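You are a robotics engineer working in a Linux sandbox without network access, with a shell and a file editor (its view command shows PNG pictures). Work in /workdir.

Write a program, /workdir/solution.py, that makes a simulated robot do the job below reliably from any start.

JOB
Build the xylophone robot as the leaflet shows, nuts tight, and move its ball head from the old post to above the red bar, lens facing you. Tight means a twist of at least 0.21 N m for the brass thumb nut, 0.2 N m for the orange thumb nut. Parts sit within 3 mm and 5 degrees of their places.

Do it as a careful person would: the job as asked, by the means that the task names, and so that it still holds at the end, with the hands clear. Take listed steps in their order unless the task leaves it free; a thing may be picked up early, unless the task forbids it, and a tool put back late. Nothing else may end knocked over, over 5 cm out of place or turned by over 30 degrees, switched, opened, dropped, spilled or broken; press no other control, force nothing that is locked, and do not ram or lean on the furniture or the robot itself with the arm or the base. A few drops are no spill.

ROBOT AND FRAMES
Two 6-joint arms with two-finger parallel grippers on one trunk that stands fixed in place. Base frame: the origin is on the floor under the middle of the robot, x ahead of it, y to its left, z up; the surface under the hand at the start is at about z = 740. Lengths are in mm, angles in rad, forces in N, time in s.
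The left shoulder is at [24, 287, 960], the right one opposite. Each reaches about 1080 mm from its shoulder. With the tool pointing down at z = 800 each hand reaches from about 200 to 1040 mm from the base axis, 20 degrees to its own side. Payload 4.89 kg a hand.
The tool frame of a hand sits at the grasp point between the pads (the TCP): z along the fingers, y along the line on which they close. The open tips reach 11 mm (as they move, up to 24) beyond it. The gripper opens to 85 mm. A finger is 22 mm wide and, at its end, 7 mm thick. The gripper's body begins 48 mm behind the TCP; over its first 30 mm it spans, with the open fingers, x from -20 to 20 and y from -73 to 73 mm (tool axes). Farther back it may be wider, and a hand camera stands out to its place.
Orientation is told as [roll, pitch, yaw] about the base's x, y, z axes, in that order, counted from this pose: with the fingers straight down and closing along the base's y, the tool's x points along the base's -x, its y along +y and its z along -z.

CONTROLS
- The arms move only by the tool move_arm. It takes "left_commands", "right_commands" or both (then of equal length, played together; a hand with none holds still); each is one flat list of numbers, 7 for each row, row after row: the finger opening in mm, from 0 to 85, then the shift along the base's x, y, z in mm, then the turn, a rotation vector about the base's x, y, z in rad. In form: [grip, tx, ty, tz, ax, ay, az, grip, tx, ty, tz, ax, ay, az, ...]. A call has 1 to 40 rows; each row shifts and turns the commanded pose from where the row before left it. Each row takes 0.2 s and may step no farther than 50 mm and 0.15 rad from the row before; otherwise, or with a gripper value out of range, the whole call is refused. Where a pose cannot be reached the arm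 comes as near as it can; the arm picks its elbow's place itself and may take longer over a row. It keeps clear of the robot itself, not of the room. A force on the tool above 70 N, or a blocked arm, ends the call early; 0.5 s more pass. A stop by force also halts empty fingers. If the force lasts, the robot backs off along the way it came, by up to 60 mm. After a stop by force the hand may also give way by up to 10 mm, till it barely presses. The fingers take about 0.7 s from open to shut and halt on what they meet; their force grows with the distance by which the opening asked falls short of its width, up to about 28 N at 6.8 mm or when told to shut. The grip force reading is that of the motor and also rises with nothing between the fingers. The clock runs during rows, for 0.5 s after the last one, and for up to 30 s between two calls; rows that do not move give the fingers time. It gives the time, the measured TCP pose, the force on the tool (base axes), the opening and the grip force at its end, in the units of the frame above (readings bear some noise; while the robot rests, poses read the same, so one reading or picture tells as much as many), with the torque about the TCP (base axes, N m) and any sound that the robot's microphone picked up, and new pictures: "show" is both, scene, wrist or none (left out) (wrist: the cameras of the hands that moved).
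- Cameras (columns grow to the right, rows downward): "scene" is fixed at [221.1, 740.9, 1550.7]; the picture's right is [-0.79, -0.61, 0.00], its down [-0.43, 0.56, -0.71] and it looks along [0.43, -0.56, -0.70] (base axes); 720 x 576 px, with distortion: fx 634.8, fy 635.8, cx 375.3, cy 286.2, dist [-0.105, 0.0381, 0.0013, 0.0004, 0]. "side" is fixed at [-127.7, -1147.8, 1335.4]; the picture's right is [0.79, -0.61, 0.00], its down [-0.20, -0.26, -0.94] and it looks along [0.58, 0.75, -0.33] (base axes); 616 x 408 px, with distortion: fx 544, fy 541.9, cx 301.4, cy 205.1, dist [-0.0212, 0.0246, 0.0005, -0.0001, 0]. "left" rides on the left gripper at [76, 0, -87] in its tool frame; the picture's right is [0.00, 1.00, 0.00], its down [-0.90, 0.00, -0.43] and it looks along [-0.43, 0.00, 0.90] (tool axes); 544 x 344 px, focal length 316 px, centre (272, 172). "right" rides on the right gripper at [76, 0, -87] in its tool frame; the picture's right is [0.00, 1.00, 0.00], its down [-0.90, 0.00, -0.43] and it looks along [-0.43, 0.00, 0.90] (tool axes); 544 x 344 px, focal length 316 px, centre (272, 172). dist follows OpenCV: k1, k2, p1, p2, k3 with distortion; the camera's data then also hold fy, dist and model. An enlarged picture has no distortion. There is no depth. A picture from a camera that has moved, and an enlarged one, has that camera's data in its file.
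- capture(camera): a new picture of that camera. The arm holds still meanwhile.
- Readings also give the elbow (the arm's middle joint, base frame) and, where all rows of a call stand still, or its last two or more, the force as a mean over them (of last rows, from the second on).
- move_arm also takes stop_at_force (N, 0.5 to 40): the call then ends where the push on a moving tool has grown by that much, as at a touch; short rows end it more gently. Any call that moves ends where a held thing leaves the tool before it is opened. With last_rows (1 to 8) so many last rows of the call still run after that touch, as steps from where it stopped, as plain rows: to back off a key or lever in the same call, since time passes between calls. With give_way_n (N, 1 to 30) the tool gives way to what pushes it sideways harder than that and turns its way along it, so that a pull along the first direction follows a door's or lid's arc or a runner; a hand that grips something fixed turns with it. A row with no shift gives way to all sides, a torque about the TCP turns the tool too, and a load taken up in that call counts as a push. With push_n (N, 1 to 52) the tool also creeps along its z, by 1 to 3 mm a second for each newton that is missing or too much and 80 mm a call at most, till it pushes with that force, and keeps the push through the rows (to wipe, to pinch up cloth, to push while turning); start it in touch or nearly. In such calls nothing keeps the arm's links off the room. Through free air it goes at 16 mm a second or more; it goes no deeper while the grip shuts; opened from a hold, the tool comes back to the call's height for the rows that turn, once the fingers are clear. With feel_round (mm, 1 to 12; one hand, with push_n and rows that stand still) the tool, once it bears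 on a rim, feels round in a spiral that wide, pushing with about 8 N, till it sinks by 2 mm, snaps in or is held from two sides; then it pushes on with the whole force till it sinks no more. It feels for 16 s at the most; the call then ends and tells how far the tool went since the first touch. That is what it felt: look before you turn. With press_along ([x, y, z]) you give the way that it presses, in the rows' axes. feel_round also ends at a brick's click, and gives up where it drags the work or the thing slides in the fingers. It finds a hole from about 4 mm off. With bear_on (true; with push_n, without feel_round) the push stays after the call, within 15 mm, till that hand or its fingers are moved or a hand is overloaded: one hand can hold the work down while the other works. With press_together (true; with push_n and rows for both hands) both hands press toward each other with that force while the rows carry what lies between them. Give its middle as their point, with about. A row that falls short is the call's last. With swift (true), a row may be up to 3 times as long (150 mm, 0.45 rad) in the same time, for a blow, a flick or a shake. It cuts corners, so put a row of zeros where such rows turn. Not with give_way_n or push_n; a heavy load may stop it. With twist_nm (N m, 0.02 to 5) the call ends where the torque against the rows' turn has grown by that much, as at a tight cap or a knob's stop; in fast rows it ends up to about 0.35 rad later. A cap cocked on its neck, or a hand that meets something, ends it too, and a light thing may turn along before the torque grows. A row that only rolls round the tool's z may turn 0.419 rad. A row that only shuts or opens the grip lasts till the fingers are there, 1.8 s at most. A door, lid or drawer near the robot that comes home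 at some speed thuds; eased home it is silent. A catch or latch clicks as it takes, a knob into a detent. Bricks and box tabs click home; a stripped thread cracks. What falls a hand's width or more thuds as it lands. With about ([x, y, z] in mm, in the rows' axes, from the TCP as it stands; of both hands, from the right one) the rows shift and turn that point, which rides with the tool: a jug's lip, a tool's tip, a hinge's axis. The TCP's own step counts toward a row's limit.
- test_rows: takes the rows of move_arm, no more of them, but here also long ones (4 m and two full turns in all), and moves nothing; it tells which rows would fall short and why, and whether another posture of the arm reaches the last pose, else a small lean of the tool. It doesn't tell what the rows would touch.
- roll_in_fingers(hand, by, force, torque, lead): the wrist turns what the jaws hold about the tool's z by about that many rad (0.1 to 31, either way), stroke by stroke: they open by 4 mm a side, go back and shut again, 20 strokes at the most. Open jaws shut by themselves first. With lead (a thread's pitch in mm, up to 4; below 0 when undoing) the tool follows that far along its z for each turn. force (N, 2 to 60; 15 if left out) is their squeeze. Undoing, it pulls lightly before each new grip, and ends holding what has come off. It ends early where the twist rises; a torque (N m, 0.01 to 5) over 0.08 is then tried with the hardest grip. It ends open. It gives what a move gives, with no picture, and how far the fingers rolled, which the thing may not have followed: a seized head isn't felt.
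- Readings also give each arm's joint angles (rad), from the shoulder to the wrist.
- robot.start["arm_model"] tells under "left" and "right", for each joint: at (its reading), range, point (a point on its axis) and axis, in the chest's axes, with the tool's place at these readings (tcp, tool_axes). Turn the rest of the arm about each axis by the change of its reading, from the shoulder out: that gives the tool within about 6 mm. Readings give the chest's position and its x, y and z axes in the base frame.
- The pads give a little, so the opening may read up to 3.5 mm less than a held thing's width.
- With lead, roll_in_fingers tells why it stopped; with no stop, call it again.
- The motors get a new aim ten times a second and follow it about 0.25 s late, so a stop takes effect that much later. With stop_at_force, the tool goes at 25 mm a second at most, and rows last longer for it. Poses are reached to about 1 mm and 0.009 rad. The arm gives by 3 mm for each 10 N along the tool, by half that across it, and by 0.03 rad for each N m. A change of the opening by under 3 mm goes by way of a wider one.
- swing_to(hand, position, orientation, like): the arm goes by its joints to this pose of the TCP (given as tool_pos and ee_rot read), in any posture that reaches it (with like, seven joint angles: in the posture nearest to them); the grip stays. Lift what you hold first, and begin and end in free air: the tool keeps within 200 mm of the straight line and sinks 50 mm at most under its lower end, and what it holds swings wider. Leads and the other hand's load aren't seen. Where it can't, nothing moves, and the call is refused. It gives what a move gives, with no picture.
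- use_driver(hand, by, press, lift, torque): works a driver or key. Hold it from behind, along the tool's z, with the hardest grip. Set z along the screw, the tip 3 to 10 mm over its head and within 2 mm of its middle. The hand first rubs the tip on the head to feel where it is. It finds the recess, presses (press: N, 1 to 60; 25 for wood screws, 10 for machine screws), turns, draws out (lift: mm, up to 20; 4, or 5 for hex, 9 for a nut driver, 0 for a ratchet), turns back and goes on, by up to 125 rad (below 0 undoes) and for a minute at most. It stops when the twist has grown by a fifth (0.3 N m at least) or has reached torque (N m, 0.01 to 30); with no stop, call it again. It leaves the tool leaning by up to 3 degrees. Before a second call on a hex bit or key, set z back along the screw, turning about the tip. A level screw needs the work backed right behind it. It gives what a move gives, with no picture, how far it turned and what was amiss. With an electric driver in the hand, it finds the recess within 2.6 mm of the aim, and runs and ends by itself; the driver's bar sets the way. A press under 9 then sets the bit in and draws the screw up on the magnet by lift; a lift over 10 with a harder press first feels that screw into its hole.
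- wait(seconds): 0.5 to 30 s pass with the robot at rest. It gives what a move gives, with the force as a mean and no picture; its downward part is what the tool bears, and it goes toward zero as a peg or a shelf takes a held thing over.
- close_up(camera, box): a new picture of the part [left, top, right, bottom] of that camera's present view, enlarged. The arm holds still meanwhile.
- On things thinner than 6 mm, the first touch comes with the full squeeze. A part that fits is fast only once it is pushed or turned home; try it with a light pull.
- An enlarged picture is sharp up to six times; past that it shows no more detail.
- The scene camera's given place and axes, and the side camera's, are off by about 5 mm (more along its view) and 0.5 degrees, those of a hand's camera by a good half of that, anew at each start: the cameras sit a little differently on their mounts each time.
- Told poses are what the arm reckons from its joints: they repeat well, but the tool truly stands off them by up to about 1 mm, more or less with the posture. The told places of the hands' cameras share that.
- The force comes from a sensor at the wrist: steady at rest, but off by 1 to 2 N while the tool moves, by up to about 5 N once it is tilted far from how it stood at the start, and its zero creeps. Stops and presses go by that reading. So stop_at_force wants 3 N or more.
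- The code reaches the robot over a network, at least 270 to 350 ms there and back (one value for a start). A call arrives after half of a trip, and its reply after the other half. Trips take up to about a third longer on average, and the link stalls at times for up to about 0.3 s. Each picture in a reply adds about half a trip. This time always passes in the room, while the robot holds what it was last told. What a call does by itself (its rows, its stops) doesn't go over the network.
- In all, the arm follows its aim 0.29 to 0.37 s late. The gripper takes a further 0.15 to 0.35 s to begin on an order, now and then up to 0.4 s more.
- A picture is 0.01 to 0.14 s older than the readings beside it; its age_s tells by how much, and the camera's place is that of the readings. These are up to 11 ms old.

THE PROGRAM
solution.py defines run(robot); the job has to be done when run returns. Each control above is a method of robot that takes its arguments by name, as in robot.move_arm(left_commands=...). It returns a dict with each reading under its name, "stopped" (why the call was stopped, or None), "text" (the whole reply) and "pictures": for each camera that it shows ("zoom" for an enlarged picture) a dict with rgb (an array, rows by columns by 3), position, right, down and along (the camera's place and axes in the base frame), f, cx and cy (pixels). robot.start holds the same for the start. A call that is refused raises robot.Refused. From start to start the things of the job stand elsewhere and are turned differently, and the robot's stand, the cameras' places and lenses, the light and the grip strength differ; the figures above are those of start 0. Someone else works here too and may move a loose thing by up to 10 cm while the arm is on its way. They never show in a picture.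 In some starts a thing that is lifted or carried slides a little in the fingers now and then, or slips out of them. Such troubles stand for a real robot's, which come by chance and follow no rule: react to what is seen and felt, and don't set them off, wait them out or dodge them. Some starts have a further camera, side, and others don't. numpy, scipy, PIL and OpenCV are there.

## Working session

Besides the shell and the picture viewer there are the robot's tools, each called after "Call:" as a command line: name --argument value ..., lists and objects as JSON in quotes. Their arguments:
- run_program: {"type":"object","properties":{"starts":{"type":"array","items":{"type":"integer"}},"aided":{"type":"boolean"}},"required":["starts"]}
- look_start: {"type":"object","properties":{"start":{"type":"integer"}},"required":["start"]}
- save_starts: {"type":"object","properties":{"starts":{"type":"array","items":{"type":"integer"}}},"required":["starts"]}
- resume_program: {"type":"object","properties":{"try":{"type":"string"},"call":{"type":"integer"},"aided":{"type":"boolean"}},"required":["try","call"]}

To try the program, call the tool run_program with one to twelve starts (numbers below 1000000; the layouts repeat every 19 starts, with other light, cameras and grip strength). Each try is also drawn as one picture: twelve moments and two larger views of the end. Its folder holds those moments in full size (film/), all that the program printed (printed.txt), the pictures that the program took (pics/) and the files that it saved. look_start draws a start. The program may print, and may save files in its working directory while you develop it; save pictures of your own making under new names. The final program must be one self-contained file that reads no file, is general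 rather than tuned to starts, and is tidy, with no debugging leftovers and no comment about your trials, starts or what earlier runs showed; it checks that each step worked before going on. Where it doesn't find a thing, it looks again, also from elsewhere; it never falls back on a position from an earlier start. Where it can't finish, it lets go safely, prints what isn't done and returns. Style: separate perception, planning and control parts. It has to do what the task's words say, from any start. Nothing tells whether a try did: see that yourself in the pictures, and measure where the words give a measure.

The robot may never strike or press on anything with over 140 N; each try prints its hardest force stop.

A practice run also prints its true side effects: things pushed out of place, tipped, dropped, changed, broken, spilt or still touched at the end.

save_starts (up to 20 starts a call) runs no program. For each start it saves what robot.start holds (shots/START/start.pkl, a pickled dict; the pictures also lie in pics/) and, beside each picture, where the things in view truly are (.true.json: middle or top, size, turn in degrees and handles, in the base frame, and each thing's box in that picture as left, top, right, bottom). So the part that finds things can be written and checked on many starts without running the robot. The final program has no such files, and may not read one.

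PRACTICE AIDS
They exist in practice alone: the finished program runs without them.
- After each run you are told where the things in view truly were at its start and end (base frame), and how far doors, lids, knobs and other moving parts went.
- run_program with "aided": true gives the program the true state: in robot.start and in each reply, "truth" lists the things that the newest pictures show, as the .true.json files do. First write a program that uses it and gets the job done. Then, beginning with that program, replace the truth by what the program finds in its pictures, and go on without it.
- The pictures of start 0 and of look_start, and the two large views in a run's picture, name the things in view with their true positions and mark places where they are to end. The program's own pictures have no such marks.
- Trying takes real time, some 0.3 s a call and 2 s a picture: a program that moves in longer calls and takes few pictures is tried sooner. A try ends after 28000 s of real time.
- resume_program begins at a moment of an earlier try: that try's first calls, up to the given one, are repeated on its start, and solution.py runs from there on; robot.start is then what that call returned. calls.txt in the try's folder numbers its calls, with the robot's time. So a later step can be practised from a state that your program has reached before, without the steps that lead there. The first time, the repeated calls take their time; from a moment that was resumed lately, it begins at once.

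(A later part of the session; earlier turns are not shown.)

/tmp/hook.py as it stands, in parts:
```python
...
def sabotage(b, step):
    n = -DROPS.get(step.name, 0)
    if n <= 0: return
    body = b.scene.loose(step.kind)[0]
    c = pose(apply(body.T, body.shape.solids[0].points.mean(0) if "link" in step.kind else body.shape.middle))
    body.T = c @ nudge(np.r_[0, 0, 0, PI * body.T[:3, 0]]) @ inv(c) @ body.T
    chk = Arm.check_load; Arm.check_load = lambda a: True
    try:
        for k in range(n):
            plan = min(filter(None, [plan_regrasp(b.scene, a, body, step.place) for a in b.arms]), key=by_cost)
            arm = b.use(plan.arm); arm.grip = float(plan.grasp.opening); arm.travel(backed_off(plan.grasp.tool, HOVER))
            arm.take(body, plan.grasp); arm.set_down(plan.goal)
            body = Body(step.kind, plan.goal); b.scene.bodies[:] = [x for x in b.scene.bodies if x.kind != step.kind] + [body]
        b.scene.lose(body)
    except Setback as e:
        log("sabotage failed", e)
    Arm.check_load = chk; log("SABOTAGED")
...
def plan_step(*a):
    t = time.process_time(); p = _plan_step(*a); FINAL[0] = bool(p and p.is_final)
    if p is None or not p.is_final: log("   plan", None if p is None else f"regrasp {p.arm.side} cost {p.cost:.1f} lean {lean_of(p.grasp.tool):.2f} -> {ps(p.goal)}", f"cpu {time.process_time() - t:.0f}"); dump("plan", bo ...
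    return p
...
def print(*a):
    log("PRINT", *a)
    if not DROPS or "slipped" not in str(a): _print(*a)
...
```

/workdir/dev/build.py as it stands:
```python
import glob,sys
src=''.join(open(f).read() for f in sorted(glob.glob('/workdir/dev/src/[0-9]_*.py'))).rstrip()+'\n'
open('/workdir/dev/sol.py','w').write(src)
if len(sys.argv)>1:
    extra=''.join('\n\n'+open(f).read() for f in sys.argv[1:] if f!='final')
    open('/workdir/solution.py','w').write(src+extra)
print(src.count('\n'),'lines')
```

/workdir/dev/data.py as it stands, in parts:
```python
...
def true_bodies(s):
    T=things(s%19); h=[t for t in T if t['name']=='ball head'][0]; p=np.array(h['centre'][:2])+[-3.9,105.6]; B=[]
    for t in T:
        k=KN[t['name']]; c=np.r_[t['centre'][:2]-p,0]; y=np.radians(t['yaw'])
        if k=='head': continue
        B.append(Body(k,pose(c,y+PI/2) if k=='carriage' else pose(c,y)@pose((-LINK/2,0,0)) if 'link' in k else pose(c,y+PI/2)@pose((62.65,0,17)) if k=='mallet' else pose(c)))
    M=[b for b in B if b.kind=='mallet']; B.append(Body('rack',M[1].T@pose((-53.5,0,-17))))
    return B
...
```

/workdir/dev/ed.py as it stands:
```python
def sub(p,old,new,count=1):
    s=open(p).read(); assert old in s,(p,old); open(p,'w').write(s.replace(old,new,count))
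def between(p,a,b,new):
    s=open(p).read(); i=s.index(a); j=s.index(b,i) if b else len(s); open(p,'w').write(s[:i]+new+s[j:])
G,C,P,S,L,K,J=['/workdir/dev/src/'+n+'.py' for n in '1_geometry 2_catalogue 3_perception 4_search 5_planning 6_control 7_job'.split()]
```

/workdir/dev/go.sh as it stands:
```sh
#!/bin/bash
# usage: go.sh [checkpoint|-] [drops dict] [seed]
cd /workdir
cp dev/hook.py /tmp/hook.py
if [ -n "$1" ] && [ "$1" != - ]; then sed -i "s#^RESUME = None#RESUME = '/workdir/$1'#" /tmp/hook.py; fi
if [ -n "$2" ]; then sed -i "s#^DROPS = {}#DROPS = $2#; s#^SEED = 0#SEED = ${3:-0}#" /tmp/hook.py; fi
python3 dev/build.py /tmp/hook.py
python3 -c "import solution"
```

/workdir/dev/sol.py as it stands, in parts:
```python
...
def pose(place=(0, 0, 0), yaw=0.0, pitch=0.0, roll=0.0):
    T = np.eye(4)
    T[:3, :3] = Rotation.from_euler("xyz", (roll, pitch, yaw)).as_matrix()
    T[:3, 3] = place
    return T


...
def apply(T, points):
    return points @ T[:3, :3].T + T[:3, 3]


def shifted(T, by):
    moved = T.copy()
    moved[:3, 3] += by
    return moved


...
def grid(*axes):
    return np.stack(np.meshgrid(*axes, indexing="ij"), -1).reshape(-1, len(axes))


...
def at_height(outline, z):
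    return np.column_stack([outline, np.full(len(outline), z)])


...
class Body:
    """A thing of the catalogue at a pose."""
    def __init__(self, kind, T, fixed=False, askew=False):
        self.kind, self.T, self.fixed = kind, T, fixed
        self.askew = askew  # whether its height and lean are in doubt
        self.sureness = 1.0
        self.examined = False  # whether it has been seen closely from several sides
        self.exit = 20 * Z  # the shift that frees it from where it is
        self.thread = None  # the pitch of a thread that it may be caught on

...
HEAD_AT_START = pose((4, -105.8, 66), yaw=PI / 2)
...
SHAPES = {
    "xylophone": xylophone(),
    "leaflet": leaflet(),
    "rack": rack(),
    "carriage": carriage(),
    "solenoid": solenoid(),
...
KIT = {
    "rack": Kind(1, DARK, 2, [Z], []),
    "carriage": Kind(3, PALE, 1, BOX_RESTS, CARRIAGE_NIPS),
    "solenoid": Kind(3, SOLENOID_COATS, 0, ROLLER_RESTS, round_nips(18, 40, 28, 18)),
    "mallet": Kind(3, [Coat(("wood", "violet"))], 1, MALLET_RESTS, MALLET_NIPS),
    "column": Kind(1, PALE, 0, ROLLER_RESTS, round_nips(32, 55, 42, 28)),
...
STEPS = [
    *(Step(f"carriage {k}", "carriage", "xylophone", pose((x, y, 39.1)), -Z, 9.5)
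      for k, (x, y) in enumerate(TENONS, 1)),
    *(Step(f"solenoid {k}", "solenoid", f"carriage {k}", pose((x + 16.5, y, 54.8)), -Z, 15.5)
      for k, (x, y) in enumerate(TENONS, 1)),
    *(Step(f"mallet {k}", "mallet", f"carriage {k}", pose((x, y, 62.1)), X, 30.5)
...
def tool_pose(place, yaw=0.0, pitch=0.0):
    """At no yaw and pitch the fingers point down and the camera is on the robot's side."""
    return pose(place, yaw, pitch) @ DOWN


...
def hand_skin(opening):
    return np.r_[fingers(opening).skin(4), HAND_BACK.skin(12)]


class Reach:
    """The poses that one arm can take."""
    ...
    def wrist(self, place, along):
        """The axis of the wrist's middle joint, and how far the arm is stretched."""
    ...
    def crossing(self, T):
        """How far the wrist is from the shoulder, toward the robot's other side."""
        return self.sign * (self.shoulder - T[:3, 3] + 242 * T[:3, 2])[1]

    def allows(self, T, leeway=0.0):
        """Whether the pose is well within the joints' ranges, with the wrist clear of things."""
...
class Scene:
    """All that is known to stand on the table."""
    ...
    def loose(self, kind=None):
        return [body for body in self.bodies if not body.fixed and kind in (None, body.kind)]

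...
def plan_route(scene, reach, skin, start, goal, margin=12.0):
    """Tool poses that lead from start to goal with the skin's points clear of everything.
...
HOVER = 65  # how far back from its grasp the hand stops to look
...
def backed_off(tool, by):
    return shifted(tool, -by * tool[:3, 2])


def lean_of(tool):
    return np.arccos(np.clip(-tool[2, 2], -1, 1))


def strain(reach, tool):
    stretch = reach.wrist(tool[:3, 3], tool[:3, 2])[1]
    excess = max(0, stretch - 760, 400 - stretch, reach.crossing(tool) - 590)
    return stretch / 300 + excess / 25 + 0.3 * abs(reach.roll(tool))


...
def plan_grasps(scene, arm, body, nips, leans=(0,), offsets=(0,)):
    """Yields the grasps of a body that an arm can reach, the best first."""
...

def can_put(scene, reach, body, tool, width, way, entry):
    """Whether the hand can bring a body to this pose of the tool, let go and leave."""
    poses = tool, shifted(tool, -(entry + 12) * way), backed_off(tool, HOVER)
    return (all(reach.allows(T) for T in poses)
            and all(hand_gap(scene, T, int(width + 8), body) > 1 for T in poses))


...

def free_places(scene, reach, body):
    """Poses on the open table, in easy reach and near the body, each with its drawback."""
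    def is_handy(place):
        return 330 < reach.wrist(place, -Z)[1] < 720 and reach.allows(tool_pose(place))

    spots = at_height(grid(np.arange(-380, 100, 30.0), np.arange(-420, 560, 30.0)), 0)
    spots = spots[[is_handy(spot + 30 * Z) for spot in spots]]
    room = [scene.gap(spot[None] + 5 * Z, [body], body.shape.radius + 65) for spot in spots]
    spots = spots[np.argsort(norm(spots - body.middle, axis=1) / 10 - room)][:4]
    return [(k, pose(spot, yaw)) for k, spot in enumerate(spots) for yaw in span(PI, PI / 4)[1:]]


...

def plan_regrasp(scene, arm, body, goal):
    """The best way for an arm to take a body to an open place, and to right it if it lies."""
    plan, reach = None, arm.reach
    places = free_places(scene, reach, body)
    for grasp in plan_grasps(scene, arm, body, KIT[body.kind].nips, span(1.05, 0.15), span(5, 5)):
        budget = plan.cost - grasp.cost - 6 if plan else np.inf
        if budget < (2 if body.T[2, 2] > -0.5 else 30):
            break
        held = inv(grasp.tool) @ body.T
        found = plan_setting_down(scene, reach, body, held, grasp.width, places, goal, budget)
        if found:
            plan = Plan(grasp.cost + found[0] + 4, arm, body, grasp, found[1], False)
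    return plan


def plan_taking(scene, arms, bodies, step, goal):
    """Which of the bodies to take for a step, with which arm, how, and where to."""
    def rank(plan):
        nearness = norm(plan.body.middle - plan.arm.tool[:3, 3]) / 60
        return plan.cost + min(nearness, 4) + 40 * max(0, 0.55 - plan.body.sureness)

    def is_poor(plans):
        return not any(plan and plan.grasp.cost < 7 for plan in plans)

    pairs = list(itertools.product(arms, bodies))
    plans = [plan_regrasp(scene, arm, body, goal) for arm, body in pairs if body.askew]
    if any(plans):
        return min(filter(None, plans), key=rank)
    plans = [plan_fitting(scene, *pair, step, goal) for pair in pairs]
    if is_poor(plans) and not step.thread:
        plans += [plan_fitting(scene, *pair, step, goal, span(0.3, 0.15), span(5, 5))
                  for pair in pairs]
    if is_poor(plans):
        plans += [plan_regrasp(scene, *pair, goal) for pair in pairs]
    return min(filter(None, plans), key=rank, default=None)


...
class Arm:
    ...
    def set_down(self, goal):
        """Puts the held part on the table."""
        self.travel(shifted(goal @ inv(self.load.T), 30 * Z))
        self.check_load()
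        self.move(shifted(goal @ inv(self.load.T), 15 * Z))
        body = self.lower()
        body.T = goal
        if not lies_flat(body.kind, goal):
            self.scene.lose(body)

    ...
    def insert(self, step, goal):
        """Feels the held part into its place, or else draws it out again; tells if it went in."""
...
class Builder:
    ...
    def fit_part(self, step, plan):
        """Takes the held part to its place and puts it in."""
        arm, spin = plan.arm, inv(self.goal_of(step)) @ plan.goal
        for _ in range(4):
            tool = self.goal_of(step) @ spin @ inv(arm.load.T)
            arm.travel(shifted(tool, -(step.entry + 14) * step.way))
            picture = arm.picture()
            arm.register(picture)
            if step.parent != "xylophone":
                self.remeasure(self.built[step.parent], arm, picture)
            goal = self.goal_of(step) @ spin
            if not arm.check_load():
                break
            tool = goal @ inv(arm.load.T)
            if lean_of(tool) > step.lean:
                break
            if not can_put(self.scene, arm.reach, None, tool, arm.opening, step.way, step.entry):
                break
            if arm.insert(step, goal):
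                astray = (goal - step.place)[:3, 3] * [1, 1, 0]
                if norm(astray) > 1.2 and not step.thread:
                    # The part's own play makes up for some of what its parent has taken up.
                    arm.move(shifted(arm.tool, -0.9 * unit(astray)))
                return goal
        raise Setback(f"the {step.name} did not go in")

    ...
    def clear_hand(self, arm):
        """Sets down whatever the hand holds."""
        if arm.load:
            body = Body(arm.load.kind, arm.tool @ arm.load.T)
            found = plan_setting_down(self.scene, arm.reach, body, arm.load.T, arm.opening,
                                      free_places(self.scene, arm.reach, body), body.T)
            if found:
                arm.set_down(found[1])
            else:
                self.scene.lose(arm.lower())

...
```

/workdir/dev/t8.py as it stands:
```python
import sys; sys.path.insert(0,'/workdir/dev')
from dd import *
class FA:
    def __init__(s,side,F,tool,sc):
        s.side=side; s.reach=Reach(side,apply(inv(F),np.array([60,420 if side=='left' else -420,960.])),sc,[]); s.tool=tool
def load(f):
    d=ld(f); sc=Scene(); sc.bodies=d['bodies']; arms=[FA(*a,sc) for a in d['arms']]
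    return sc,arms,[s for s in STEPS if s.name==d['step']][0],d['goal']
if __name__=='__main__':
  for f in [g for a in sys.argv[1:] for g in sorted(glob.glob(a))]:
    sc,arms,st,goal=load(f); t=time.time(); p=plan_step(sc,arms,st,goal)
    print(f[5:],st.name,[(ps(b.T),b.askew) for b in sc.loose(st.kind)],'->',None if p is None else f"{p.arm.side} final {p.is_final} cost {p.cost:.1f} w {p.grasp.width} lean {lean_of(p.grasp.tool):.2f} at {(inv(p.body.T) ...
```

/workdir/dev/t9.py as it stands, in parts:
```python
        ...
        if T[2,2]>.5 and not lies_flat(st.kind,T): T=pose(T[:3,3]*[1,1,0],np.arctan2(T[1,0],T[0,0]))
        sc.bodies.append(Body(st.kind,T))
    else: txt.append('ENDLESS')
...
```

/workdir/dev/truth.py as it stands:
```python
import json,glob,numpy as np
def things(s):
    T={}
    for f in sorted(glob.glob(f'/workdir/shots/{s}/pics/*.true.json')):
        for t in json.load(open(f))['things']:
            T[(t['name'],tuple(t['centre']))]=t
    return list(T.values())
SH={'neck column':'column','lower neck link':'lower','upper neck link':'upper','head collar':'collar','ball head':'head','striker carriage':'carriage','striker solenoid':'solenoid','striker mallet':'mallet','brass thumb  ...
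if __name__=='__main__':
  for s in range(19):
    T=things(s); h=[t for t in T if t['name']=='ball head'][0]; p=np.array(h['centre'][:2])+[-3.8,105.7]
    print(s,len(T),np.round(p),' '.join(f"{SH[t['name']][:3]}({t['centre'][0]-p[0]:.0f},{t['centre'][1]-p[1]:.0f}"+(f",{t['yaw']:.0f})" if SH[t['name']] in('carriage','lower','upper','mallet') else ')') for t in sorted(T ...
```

```bash
cd /workdir; cat dev/src/4_search.py
```

```text
# ======================================================================================
# Perception: finding the parts
# ======================================================================================

ON_TABLE = (3, 3, 0, 0, 0, 0.1)  # slack of a thing whose height and lean are known
ASKEW = (3, 3, 2, 0.1, 0.1, 0.1)


class Ground:
    """The heights of all that a falling part may come to lie on."""

    STEP = 2

    def __init__(self, bodies):
        cells = table_points(self.STEP)
        heights = np.zeros(len(cells), np.float32)
        for body in bodies:
            if body.kind != "leaflet" and lowest(body.shape, body.T) < 45:
                near = norm((cells - body.middle)[:, :2], axis=1) < body.shape.radius
                tops = body.shape.tops(apply(inv(body.T), cells[near]), body.T[2, :3])
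                heights[near] = np.maximum(heights[near], tops)
        self.heights = heights.reshape(len(np.arange(*TABLE[:, 0], self.STEP)), -1)

    def under(self, spots, offsets=np.zeros((1, 3))):
        """The height under each of the spots, moved by each of the offsets."""
        spots, offsets = (spots[:, :2] - TABLE[0]) / self.STEP, offsets[:, :2] / self.STEP
        i, j = (np.add.outer(a, b).clip(0, count - 1) for a, b, count in
                zip(np.int16(spots.T.round()), np.int16(offsets.T.round()), self.heights.shape))
        return self.heights[i, j]

    def settle(self, shape, T, spots):
        """The spots raised to where a shape at T would touch down, and whether it stays there."""
        points = apply(T, shape.skin(5))
        depths = self.under(spots, points) - np.float32(points[:, 2])
        heights = depths.max(1)
        arms = (points - apply(T, shape.centre_of_mass))[:, :2] @ circle(1, sides=8).T
        props = np.float32(depths > heights[:, None] - 2) @ np.float32(arms > -0.12 * shape.radius)
        return spots + heights[:, None] * Z, props.all(1)


def lies_flat(kind, T):
    """Whether a part at this pose could lie on the bare table."""
    up = T[2, :3] if KIT[kind].repeats else (np.hypot(*T[2, :2]), 0, T[2, 2])
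    return np.dot(KIT[kind].rests, up).max() > 0.999


def ways_to_lie(kind):
    """A part's poses with each side up that may come to the top when it falls."""
    def tilts(axis, last=2 * PI):
        width = np.ptp(shape.corners - np.outer(shape.corners @ axis, axis), axis=0).max()
        angles = np.arange(0, last + 0.01, PI / 2 / np.ceil(width / 7))
        return [np.cos(a) * Z + np.sin(a) * np.cross(axis, Z) for a in angles]

    shape, rests = SHAPES[kind], KIT[kind].rests
    if kind == "mallet":
        ups = [unit(Z - slope * X) for slope in span(0.63, 0.07)]
    elif kind == "head":
        ups = [up for axis in at_height(circle(1, sides=20), 0) for up in tilts(axis, PI)]
    elif KIT[kind].repeats:
        ups = tilts(X) + tilts(Y)
    else:
        ups = tilts(Y, PI / 2 if kind in ("column", "collar") else PI)
    ups = rests + ups
    ups = [up for k, up in enumerate(ups) if all(up @ other < 0.999 for other in ups[:k])]
    return [(kind, resting(shape, up)) for up in ups]


def headings_of(kind, rest):
    """A resting pose turned every way about z, in steps that a picture can tell apart."""
    shape, repeats = SHAPES[kind], KIT[kind].repeats if abs(rest[2, 2]) > 0.999 else 1
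    count = int(2 * PI * shape.radius / 5 / repeats) if repeats else 1
    centred = shifted(rest, -apply(rest, shape.middle) * [1, 1, 0])
    return [pose(yaw=2 * PI * k / count / max(1, repeats)) @ centred for k in range(count)]


def candidates(view, kind, poses, places, stable):
    """The likeliest pose on each patch of the table, of each pose moved to each of its places."""
    shares = np.zeros(stable.shape)
    for k in np.flatnonzero(stable.any(1)):
        shares[k, stable[k]] = view.colour_shares(kind, poses[k], places[k, stable[k]])
    patches = np.round(places[0, :, :2] / 24) @ [1, 1000]
    for patch in np.unique(patches[shares.max(0) > 0.4]):
        local, best = shares[:, patches == patch], (0.3, None)
        for k in np.flatnonzero(local.max(1) > max(0.4, 0.8 * local.max())):
            here = places[k, patches == patch]
            middle = here.mean(0)
            scores = view.scores(SHAPES[kind], shifted(poses[k], middle), here - middle, 3)
            scores *= np.minimum(1, local[k] / 0.55)
            if scores.max() > best[0]:
                best = scores.max(), shifted(poses[k], here[scores.argmax()])
        if best[1] is not None:
            yield best


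def guesses(views, kind, rest, spots, ground):
    """Where each view suggests a part that rests in this way, on the ground if one is given."""
    shape, poses = SHAPES[kind], headings_of(kind, rest)
    middles = spots + apply(poses[0], shape.middle) + (ground.under(spots) * Z if ground else 0)
    hollow = max(0, shape.distance(shape.middle[None])[0]) + (15 if ground else 9)
    near = np.array([view.shows(middles + 10 * Z) & (view.way_to_paint(kind, middles) < hollow)
                     for view in views])
    spots, near = spots[near.any(0)], near[:, near.any(0)]
    settled = [ground.settle(shape, T, spots) if ground else (spots, np.ones(len(spots), bool))
               for T in poses]
    places, stable = (np.array(column) for column in zip(*settled))
    return [guess for view, mask in zip(views, near)
            for guess in candidates(view, kind, poses, places[:, mask], stable[:, mask])]


def merit(body, views, coarseness=1):
    """How sure it is that the body is there, from the two views that tell most for it."""
    here, votes = np.zeros((1, 3)), [0.0] * (not views)
    for view in views:
        edges = view.scores(body.shape, body.T, here, coarseness)[0]
        colour = view.colour_shares(body.kind, body.T, here)[0]
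        votes.append(max(edges * min(1, colour / 0.55), 2 * edges - 1))
    return float(np.mean(sorted(votes)[-2:]))


def overlap(first, second):
    if norm(first.middle - second.middle) > first.shape.radius + second.shape.radius:
        return False
    return any(a.shape.distance(apply(inv(a.T) @ b.T, b.shape.core)).min() < -1
               for a, b in ((first, second), (second, first)))


def likeliest_twin(kind, T, views):
    """Of the poses in which a part's bulk fills the same room, the one that explains most edges."""
    def evidence(twin):
        fit = refine(shape, twin, views, [0.2] * 3 + [0] * 3, reaches=[0.8])
        return fit.seen * (fit.support - 0.5) + 5 * (twin is T)

    if kind != "carriage" and not kind.endswith(("nut", "link")):
        return T
    shape = SHAPES[kind]
    bulk = pose(shape.solids[0].points.mean(0))
    twins = [T @ bulk @ nudge(np.r_[0, 0, 0, PI * axis]) @ inv(bulk) for axis in (X, Y, Z)]
    twins = [twin for twin in twins if abs(lowest(shape, twin) - lowest(shape, T)) < 1.5]
    return max([T] + twins, key=evidence) if twins else T


def fit_at_rest(body, T, views, reaches):
    fit = refine(body.shape, T, views, ASKEW if body.askew else ON_TABLE, None, reaches)
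    T = likeliest_twin(body.kind, fit.T, views)
    if body.kind == "mallet":
        across = unit(np.cross(Z, T[:3, 0]))
        T = from_axes(T[:3, 3], across, np.cross(T[:3, 0], across))
    return fit._replace(T=T)


def seeing(views, body):
    core = apply(body.T, body.shape.core)
    return [view for view in views if view.shows(core + 10 * Z).mean() > 0.7]


def detect(views, rests, spots, known, ground=None):
    """The things that the views show on the spots, the surest first, none within a known one.

    rests lists the ways in which they may lie, as pairs of a kind and a pose. Without a ground
    they lie on the table.
    """
    for body in [] if ground else known:
        near = norm(spots - body.middle, axis=1) < body.shape.radius
        near[near] = body.shape.distance(apply(inv(body.T), spots[near] + 4 * Z)) < 3
        spots = spots[~near]
    found = []
    for kind in dict(rests):
        bodies, scores, tried = [], [], []
        for rest in (rest for other, rest in rests if other == kind):
            for score, T in guesses(views, kind, rest, spots, ground):
                askew = bool(ground) and (lowest(SHAPES[kind], T) > 1 or not lies_flat(kind, T))
                bodies.append(Body(kind, T, askew=askew))
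                scores.append(merit(bodies[-1], seeing(views, bodies[-1]), 3) if ground else score)
        for body in (bodies[k] for k in np.argsort(scores)[::-1]):
            core = apply(body.T, body.shape.core)
            if len(tried) > (40 if ground else 6 * KIT[kind].count + 4):
                break
            if (any(norm(core - other, axis=1).mean() < (4 if ground else 8) for other in tried)
                    or any(overlap(body, other) for other in known)):
                continue
            tried.append(core)
            witnesses = seeing(views, body)
            if witnesses:
                body.T, support, _ = fit_at_rest(body, body.T, witnesses, (3, 2, 1))
                body.sureness = (merit(body, witnesses) + support) / 2 - 0.05 * body.askew
                found += [body] if lowest(body.shape, body.T) > -3 else []
    return winners(found)


def winners(bodies):
    """The bodies that no surer one is in the way of, the surest first."""
    kept = []
    for body in sorted(bodies, key=lambda body: -body.sureness):
        if body.sureness > 0.2 and not any(overlap(body, other) for other in kept):
            kept.append(body)
    return kept


def find_fallen(scene, rests, views, spots):
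    """The parts that seem to rest on the spots in one of these ways, on the table or on things."""
    things = [(TRIM, np.eye(4))] + [(body.shape, body.T) for body in scene.bodies]
    return detect([view.overlook(things) for view in views], rests, spots, scene.bodies,
                  Ground(scene.bodies))


def find_leaflet(views):
    shape = SHAPES["leaflet"]
    places = grid((80, 140), span(120, 60) + 60, span(0.25, 0.02))
    poses = [pose((x, y, 0), yaw) for x, y, yaw in places]
    T = best_of(shape, views, poses, grid(span(32, 4), span(32, 4), [0]), 5)
    return refine(shape, T, views, (6, 6, 0, 0, 0, 0.03), reaches=(6, 4, 2))


def follow(body, views, distance=6, angle=0.1):
    """Fits a resting body anew, which may have slid or turned by this much."""
    is_round = not KIT[body.kind].repeats and abs(body.T[2, 2]) > 0.999
    angles = [0] if is_round else span(angle, 1.5 / body.shape.radius)
    shifts = grid(span(distance, 1.5), span(distance, 1.5), [0])
    T = best_of(body.shape, views, turned(body.shape, body.T, Z, angles), shifts, 1.5)
    return fit_at_rest(body, T, views, (2, 1.2, 0.7, 0.5))


def fit_in_hand(load, view, opening):
    """Fits a held part, which may have slid between the pads; the pose is in the tool's frame."""
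    shape, T = load.shape, view.tool @ load.T
    pads = view.tool @ pose((0, 0, fingertip(opening) - 7))
    between_pads = apply(pads, grid(span(10, 2), [0], np.arange(-29, 7.0)))
    poses = [pads @ pose(pitch=a) @ inv(pads) @ T for a in span(0.45, 1.5 / shape.radius)]
    shifts = grid(span(12, 1.5), [0], span(15, 1.5)) @ pads[:3, :3].T
    slack = (1.5, 0.5, 1.5, 0.008, 0.04, 0.008)
    fit, moved = (refine(shape, guess, [view], slack, pads)
                  for guess in (T, best_of(shape, [view], poses, shifts, 1.5)))
    if (moved.support > fit.support + 0.08
            and shape.distance(apply(inv(moved.T), between_pads)).min() < 0):
        fit = moved
    return fit._replace(T=inv(view.tool) @ fit.T)


def fit_in_place(kind, goal, way, views):
    """Fits a part that is on its seat; a link's sag is left out of the pose that it gives."""
    shape, is_round, sagging = SHAPES[kind], not KIT[kind].repeats, kind.endswith("link")
    edge = pose(18 * X * sagging)
    poses = [goal @ edge @ pose(pitch=sag) @ inv(edge) for sag in np.arange(1 + 10 * sagging) / 60]
    T = best_of(shape, views, poses, np.arange(-2.0, 20)[:, None] * -way, 1)
    turns = (0, 0, 0) if is_round else (0.005, 0.005 + 0.03 * sagging, 0.03)
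    fit = refine(shape, T, views, (*(0.5 + abs(way)), *turns), T @ edge)
    level = pose(yaw=turn_between(goal, fit.T)[2]) @ shifted(goal, -goal[:3, 3])
    return fit._replace(T=shifted(level, (fit.T @ edge)[:3, 3]) @ inv(edge))


def spots_around(place, radius):
    spots = table_points(3)
    return spots[norm((spots - place)[:, :2], axis=1) < radius]


def review(scene, views, spots):
    """Brings the scene up to date with what the views show on these spots of the table."""
    doubtful = []
    for body in scene.loose():
        witnesses = seeing(views, body)
        if witnesses and norm((spots - body.middle)[:, :2], axis=1).min() < 10:
            body.T, support, _ = follow(body, witnesses)
            body.sureness = max(merit(body, witnesses), support - 0.25)
            if body.sureness < 0.6:
                scene.bodies.remove(body)
                doubtful += [body] if body.sureness > 0.35 else []
    for body in winners(doubtful + detect(views, AS_LAID_OUT, spots, scene.bodies)):
        rivals = [other for other in scene.bodies if other.kind == body.kind
                  and other.sureness > body.sureness - 0.15]
        least = 0 if body in doubtful else 0.5
        if body.sureness > (least if len(rivals) < KIT[body.kind].count else 0.68):
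            scene.bodies.append(body)
```

```bash
cd /workdir; cat > /tmp/e.py <<'EOF'
import sys; sys.path.insert(0,'/workdir/dev')
from ed import *
sub(G,'''        self.exit = 20 * Z''','''        self.moved = False  # whether a hand has set it down on the open table
        self.exit = 20 * Z''')
sub(L,'def can_put(scene, reach, body, tool, width, way, entry):','def can_put(scene, reach, body, tool, width, way, entry, leeway=0.0):')
sub(L,'''    return (all(reach.allows(T) for T in poses)''','''    return (all(reach.allows(T, leeway) for T in poses)''')
between(L,'def free_places(','    spots = at_height(grid(np.arange(-380','''def free_places(scene, reaches, body):
    """Poses on the open table, in easy reach of the arms and near the body, each with its drawback."""
    def is_handy(place):
        T = tool_pose(place)
        return all(330 < reach.wrist(place, -Z)[1] < 720 and reach.crossing(T) < 610
                   and reach.allows(T) for reach in reaches)

''')
sub(L,'''    """Poses on the open table, in easy reach of the arms and near the body, each with its drawback."""''','''    """Poses on the open table, in easy reach and near the body, each with its drawback."""''')
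between(L,'def plan_regrasp(','    for grasp in plan_grasps(scene, arm, body, KIT','''def plan_regrasp(scene, arms, arm, body, goal):
    """The best way for an arm to take a body to an open place, and to right it if it lies.

    If the goal is too far for this arm, the place is one that the arm nearest to it reaches too.
    """
    plan, reach, over_goal = None, arm.reach, tool_pose(goal[:3, 3] + 160 * Z)
    nearest = min((other.reach for other in arms), key=lambda other: strain(other, over_goal))
    places = free_places(scene, [reach] if reach.allows(over_goal) else [reach, nearest], body)
''')
sub(L,'''        return not any(plan and plan.grasp.cost < 7 for plan in plans)''','''        return not any(plan and (plan.grasp.cost < 7 or plan.body.moved) for plan in plans)''')
sub(L,'plans = [plan_regrasp(scene, arm, body, goal) for arm, body in pairs if body.askew]','plans = [plan_regrasp(scene, arms, arm, body, goal) for arm, body in pairs if body.askew]')
sub(L,'plan_regrasp(scene, *pair, goal)','plan_regrasp(scene, arms, *pair, goal)')
sub(J,'''            if not can_put(self.scene, arm.reach, None, tool, arm.opening, step.way, step.entry):''','''            if not can_put(self.scene, arm.reach, None, tool, arm.opening, step.way, step.entry, 1):''')
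sub(J,'free_places(self.scene, arm.reach, body)','free_places(self.scene, [arm.reach], body)')
sub(K,'''        body.T = goal
        if not lies_flat''','''        body.T, body.moved = goal, True
        if not lies_flat''')
sub('/workdir/dev/hook.py','plan_regrasp(b.scene, a, body','plan_regrasp(b.scene, b.arms, a, body')
EOF
python3 /tmp/e.py; python3 dev/build.py; awk 'length>100' dev/src/*.py; python3 dev/t8.py runs/039_start1003/d_0281_plan.pkl
cat > dev/t14.py <<'EOF'
import sys; sys.path.insert(0,'/workdir/dev')
from data import *
from truth import things
class FA:
    def __init__(s,side,F,sc):
        s.side=side; s.reach=Reach(side,apply(inv(F),np.array([60,421 if side=='left' else -421,960.])),sc,[]); s.tool=inv(F)@tool_pose((430,620*s.reach.sign,1120))
LEAF={0:(118,64,0),3:(120,51,.01),4:(99,82,.02),5:(121,28,0),6:(107,85,-.02),9:(118,65,0),11:(123,85,.01),14:(109,86,-.06),15:(90,-56,.1),17:(106,52,-.07)}
for arg in sys.argv[1:]:
    s,*post=map(int,arg.split(','))
    h=[t for t in things(s) if t['name']=='ball head'][0]; F=pose(np.r_[np.array(h['centre'][:2])+[-3.9,105.6],740])
    if post: F=pose((*post,740))
    sc=Scene(); L=LEAF.get(s,(120,70,0)); sc.bodies+=true_bodies(s)+[Body('head',HEAD_AT_START),Body('leaflet',pose((L[0],L[1],0),L[2]),True)]
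    arms=[FA('left',F,sc),FA('right',F,sc)]; built={'xylophone':sc.bodies[0]}; txt=[]; t0=time.time()
    for st in STEPS:
        for k in range(4):
            p=plan_step(sc,arms,st,st.place)
            if p is None:
                txt.append(st.name+' NOPLAN'+str([np.round(apply(F,b.middle)[:2]) for b in sc.loose(st.kind)])); break
            held=inv(p.grasp.tool)@p.body.T; sc.bodies.remove(p.body)
            skin=np.r_[hand_skin(int(p.grasp.width)),apply(held,SHAPES[st.kind].skin(4))]
            end=shifted(p.goal@inv(held),-(st.entry+14)*st.way if p.is_final else 20*Z)
            r=plan_route(sc,p.arm.reach,skin,backed_off(shifted(p.grasp.tool,20*Z),25),end,4)
            r0=plan_route(sc,p.arm.reach,hand_skin(p.grasp.opening),p.arm.tool,backed_off(p.grasp.tool,HOVER),4)
            p.arm.tool=backed_off(p.goal@inv(held),HOVER)
            b=Body(st.kind,p.goal,p.is_final); b.moved=True; sc.bodies.append(b)
            if r is None or r0 is None or not p.is_final or p.grasp.cost>9: txt.append(f"{st.name}:{p.arm.side[0]} c{p.grasp.cost:.0f} l{lean_of(p.grasp.tool):.1f}"+('' if p.is_final else f' RE{np.round(p.goal[:2,3])}')+(' NOROUTE' if r is None else '')+(' NOROUTE0' if r0 is None else ''))
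            if p.is_final: built[st.name]=b; break
        else: txt.append('ENDLESS')
        if st.name not in built:
            b=sc.loose(st.kind)[0]; b.T,b.fixed=st.place,True
    print(arg,F[:2,3].round(),f'{time.time()-t0:.0f}s',' | '.join(txt),flush=True)
EOF
nproc; free -g | head -2
```

```text
2046 lines
039_start1003/d_0281_plan.pkl brass nut [('[  10. -240.    0.] rpy[0. 0. 0.]', False)] -> right final False cost 7.9 w 29 lean 0.00 at [ 0.    0.   27.27] goal [-200. -270.    0.] rpy[0. 0. 0.] 2s
2
               total        used        free      shared  buff/cache   available
Mem:               3           0           3           0           0           3
```

```bash
cd /workdir; export OMP_NUM_THREADS=1 OPENBLAS_NUM_THREADS=1; (python3 dev/t14.py 15 0 1 2 3 4 5 6 7 8 15,836,85 2,836,35 8,836,-165 > /tmp/a.txt 2>&1 &) ; timeout 560 python3 dev/t14.py 9 10 11 12 13 14 16 17 18 0,836,-115 6,736,85 3,736,-165 5,836,-65 > /tmp/b.txt 2>&1; cat /tmp/a.txt /tmp/b.txt
```

```text
15 [786.  85.] 12s brass nut:r c2 l0.0 RE[-200. -270.]
0 [ 736. -115.] 14s carriage 3:l c5 l0.9 RE[-260.  360.]
1 [786. -65.] 9s 
2 [736.  35.] 9s 
3 [ 736. -115.] 9s 
4 [786. -65.] 18s brass nut:r c5 l0.3 RE[  70. -420.]
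5 [786. -15.] 13s 
6 [786.  35.] 10s carriage 3:l c3 l0.4 RE[-290.  510.]
7 [736. -65.] 14s 
8 [ 786. -165.] 8s 
15,836,85 [836.  85.] 13s brass nut:r c3 l0.0 RE[-260. -270.] | orange nut:r c5 l0.3 RE[  40. -390.]
2,836,35 [836.  35.] 13s brass nut:r c3 l0.0 RE[-230. -210.]
8,836,-165 [ 836. -165.] 12s 
9 [786. -65.] 9s 
10 [736. -15.] 12s 
11 [ 736. -115.] 10s 
12 [ 736. -115.] 7s 
13 [736. -15.] 8s 
14 [736. -15.] 30s carriage 3:l c9 l0.1 | brass nut:r c4 l0.3 RE[ -20. -240.]
16 [736. -15.] 15s upper link:r c10 l0.0
17 [836. -15.] 32s carriage 3:l c11 l0.3
18 [ 736. -115.] 10s 
0,836,-115 [ 836. -115.] 18s 
6,736,85 [736.  85.] 13s 
3,736,-165 [ 736. -165.] 9s 
5,836,-65 [836. -65.] 17s carriage 3:l c4 l0.3 RE[ 40. 420.]
```

```bash
cd /workdir; export OMP_NUM_THREADS=1 OPENBLAS_NUM_THREADS=1; sed -i 's/        sc.bodies.append(Body(st.kind,T))/        sc.bodies.append(Body(st.kind,T)); sc.bodies[-1].moved=lies_flat(st.kind,p.goal)/' dev/t9.py; (timeout 500 python3 dev/t9.py l 15 34 53 72 91 110 129 148 167 186 205 224 243 262 17 36 55 74 93 112 > /tmp/a.txt 2>&1 &) ; timeout 500 python3 dev/t9.py 300 322 > /tmp/b.txt 2>&1; sleep 20; cat /tmp/a.txt /tmp/b.txt | cut -c1-170; dev/go.sh -
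```

```text
15 collar at [-169.8  -92.1   19.8] up [1. 0. 0.] | l w28 l0.9 ->1.0 | l w28 l0.0 OK 16s
34 carriage 2 at [ 76.5 249.3  15.5] up [0. 0. 1.] | l w28 l0.0 OK 0s
53 upper link at [-110.7 -102.6   50.5] up [0. 0. 1.] | l w28 l0.4 ->1.0 | l w28 l0.0 OK 2s
72 head at [  24.4 -163.5   25. ] up [0. 0. 1.] | r w56 l0.0 OK 1s
91 brass nut at [-42.6 -77.7  20.6] up [1. 0. 0.] | NOPLAN 23s
110 column at [ -28.9 -213.    15.9] up [1. 0. 0.] | r w32 l0.6 ->1.0 | r w32 l0.0 OK 5s
129 mallet 3 at [-246.2  376.2    7.6] up [-0.1  0.   1. ] | l w6 l0.1 OK 2s
148 carriage 2 at [ 33.4 399.7  13.8] up [0. 1. 0.] | l w61 l0.9 ->1.0 | l w28 l0.0 OK 1s
167 upper link at [-126.9  -47.4   50.5] up [0. 0. 1.] | r w28 l0.1 ->1.0 | r w28 l0.0 OK 1s
186 carriage 1 at [-90.  176.6  45.9] up [0. 1. 0.] | l w61 l0.6 ->1.0 | l w28 l0.0 OK 1s
205 mallet 3 at [-169.3  404.6   23.8] up [0.1 0.  1. ] | l w6 l0.1 ->1.0 | l w6 l0.0 OK 1s
224 orange nut at [ 106.2 -352.9   12.6] up [1. 0. 0.] | r w25.5 l0.8 ->1.0 | r w25.5 l0.0 OK 2s
243 collar at [-91.5 -82.5  38. ] up [0. 0. 1.] | r w28 l0.1 ->1.0 | r w28 l0.0 OK 6s
262 brass nut at [  17.  -278.6    7.5] up [ 0.  0. -1.] | r w29 l0.6 ->0.0 | r w29 l0.8 ->1.0 | r w29 l0.0 OK 16s
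17 brass nut at [  86.7 -390.8    7.5] up [ 0.  0. -1.] | r w29 l0.6 ->0.0 | r w29 l0.6 ->1.0 | r w29 l0.0 OK 12s
36 mallet 1 at [-219.6  240.1   15.9] up [-0.2  0.   1. ] | l w6 l0.1 ->1.0 | l w6 l0.0 OK 2s
55 head at [-108.4   31.1   57. ] up [0. 0. 1.] | r w56 l0.3 ->1.0 NOROUTE | r w56 l0.0 OK 4s
74 solenoid 1 at [142.  295.5  20.2] up [0. 0. 1.] | l w18 l0.3 OK 3s
93 head at [-130.2  -58.5   57. ] up [0. 0. 1.] | r w56 l0.1 ->1.0 | r w56 l0.0 OK 3s
112 solenoid 1 at [ 53.9 138.   20.2] up [0. 0. 1.] | l w18 l0.0 OK 10s
300 carriage 1 at [-171.2  143.1   45.9] up [ 0. -1.  0.] | l w61 l0.9 ->1.0 | l w28 l0.0 OK 2s
301 solenoid 1 at [-247.5   62.5   20.2] up [0. 0. 1.] | l w18 l0.0 OK 1s
302 upper link at [ 122.4 -229.3   11.7] up [ 0.   0.9 -0.4] | r w12 l0.4 ->0.6 | r w28 l0.0 OK 3s
303 mallet 1 at [-140.3  259.5   29.2] up [-0.3  0.   1. ] | l w6 l0.1 ->1.0 | l w6 l0.0 OK 3s
304 upper link at [-118.8  -40.    45.8] up [ 0. -1.  0.] | r w12 l0.0 ->0.6 | r w28 l0.0 OK 12s
305 solenoid 3 at [ 50.4 266.8  20.2] up [0. 0. 1.] | l w18 l0.0 OK 1s
306 orange nut at [-238.1 -116.4    7.5] up [0. 0. 1.] | r w25.5 l0.0 OK 1s
307 head at [-52.5 -55.   57. ] up [0. 0. 1.] | r w56 l0.9 ->1.0 | r w56 l0.0 OK 18s
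308 lower link at [ -98.7 -198.1   10.5] up [ 0.   0.9 -0.4] | r w12 l0.4 ->0.6 | r w28 l0.0 OK 3s
309 column at [34.8 -1.  66.6] up [0. 0. 1.] | r w32 l0.0 ->1.0 | r w32 l0.0 OK 4s
310 carriage 3 at [ 21.3 218.2  62.6] up [ 0.3  0.  -0.9] | l w28 l0.1 ->0.0 | l w28 l0.6 ->1.0 | l w28 l0.0 OK 3s
311 solenoid 3 at [  3.6 258.8  60.8] up [0.3 0.  1. ] | l w18 l0.2 ->1.0 | l w18 l0.0 OK 6s
312 carriage 1 at [  4.3 421.6  13.8] up [0. 1. 0.] | l w61 l0.0 ->0.0 | l w61 l0.8 ->1.0 | l w28 l0.0 OK 2s
313 solenoid 3 at [-15.2 374.    8.8] up [1. 0. 0.] | l w18 l0.6 ->1.0 | l w18 l0.0 OK 3s
314 mallet 2 at [-82.2 295.7  17.8] up [0.1 0.  1. ] | l w6 l0.1 ->1.0 | l w6 l0.0 OK 3s
315 lower link at [-47.4 -71.2  55.2] up [0.1 0.  1. ] | r w28 l0.0 ->1.0 | r w28 l0.0 OK 1s
316 carriage 1 at [-89.1 594.2  15.5] up [ 0.  0. -1.] | l w28 l0.6 ->0.0 | l w28 l0.6 ->1.0 | l w28 l0.0 OK 4s
317 solenoid 1 at [ 48.2 395.3   8.8] up [1. 0. 0.] | l w18 l0.6 ->1.0 | l w18 l0.0 OK 4s
318 carriage 2 at [-86.6 321.1  35.4] up [ 0.  0. -1.] | l w28 l0.6 ->0.0 | l w28 l0.6 ->1.0 | l w28 l0.0 OK 4s
319 collar at [-97.6 -22.4  38. ] up [0. 0. 1.] | r w28 l0.8 ->1.0 | r w28 l0.0 OK 23s
320 solenoid 2 at [ 48.7 329.7   8.8] up [1. 0. 0.] | l w18 l0.6 ->1.0 | l w18 l0.0 OK 4s
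321 mallet 1 at [-138.8   73.7   39.3] up [-0.1  0.   1. ] | l w6 l0.0 ->1.0 | l w6 l0.0 OK 4s
2046 lines
```

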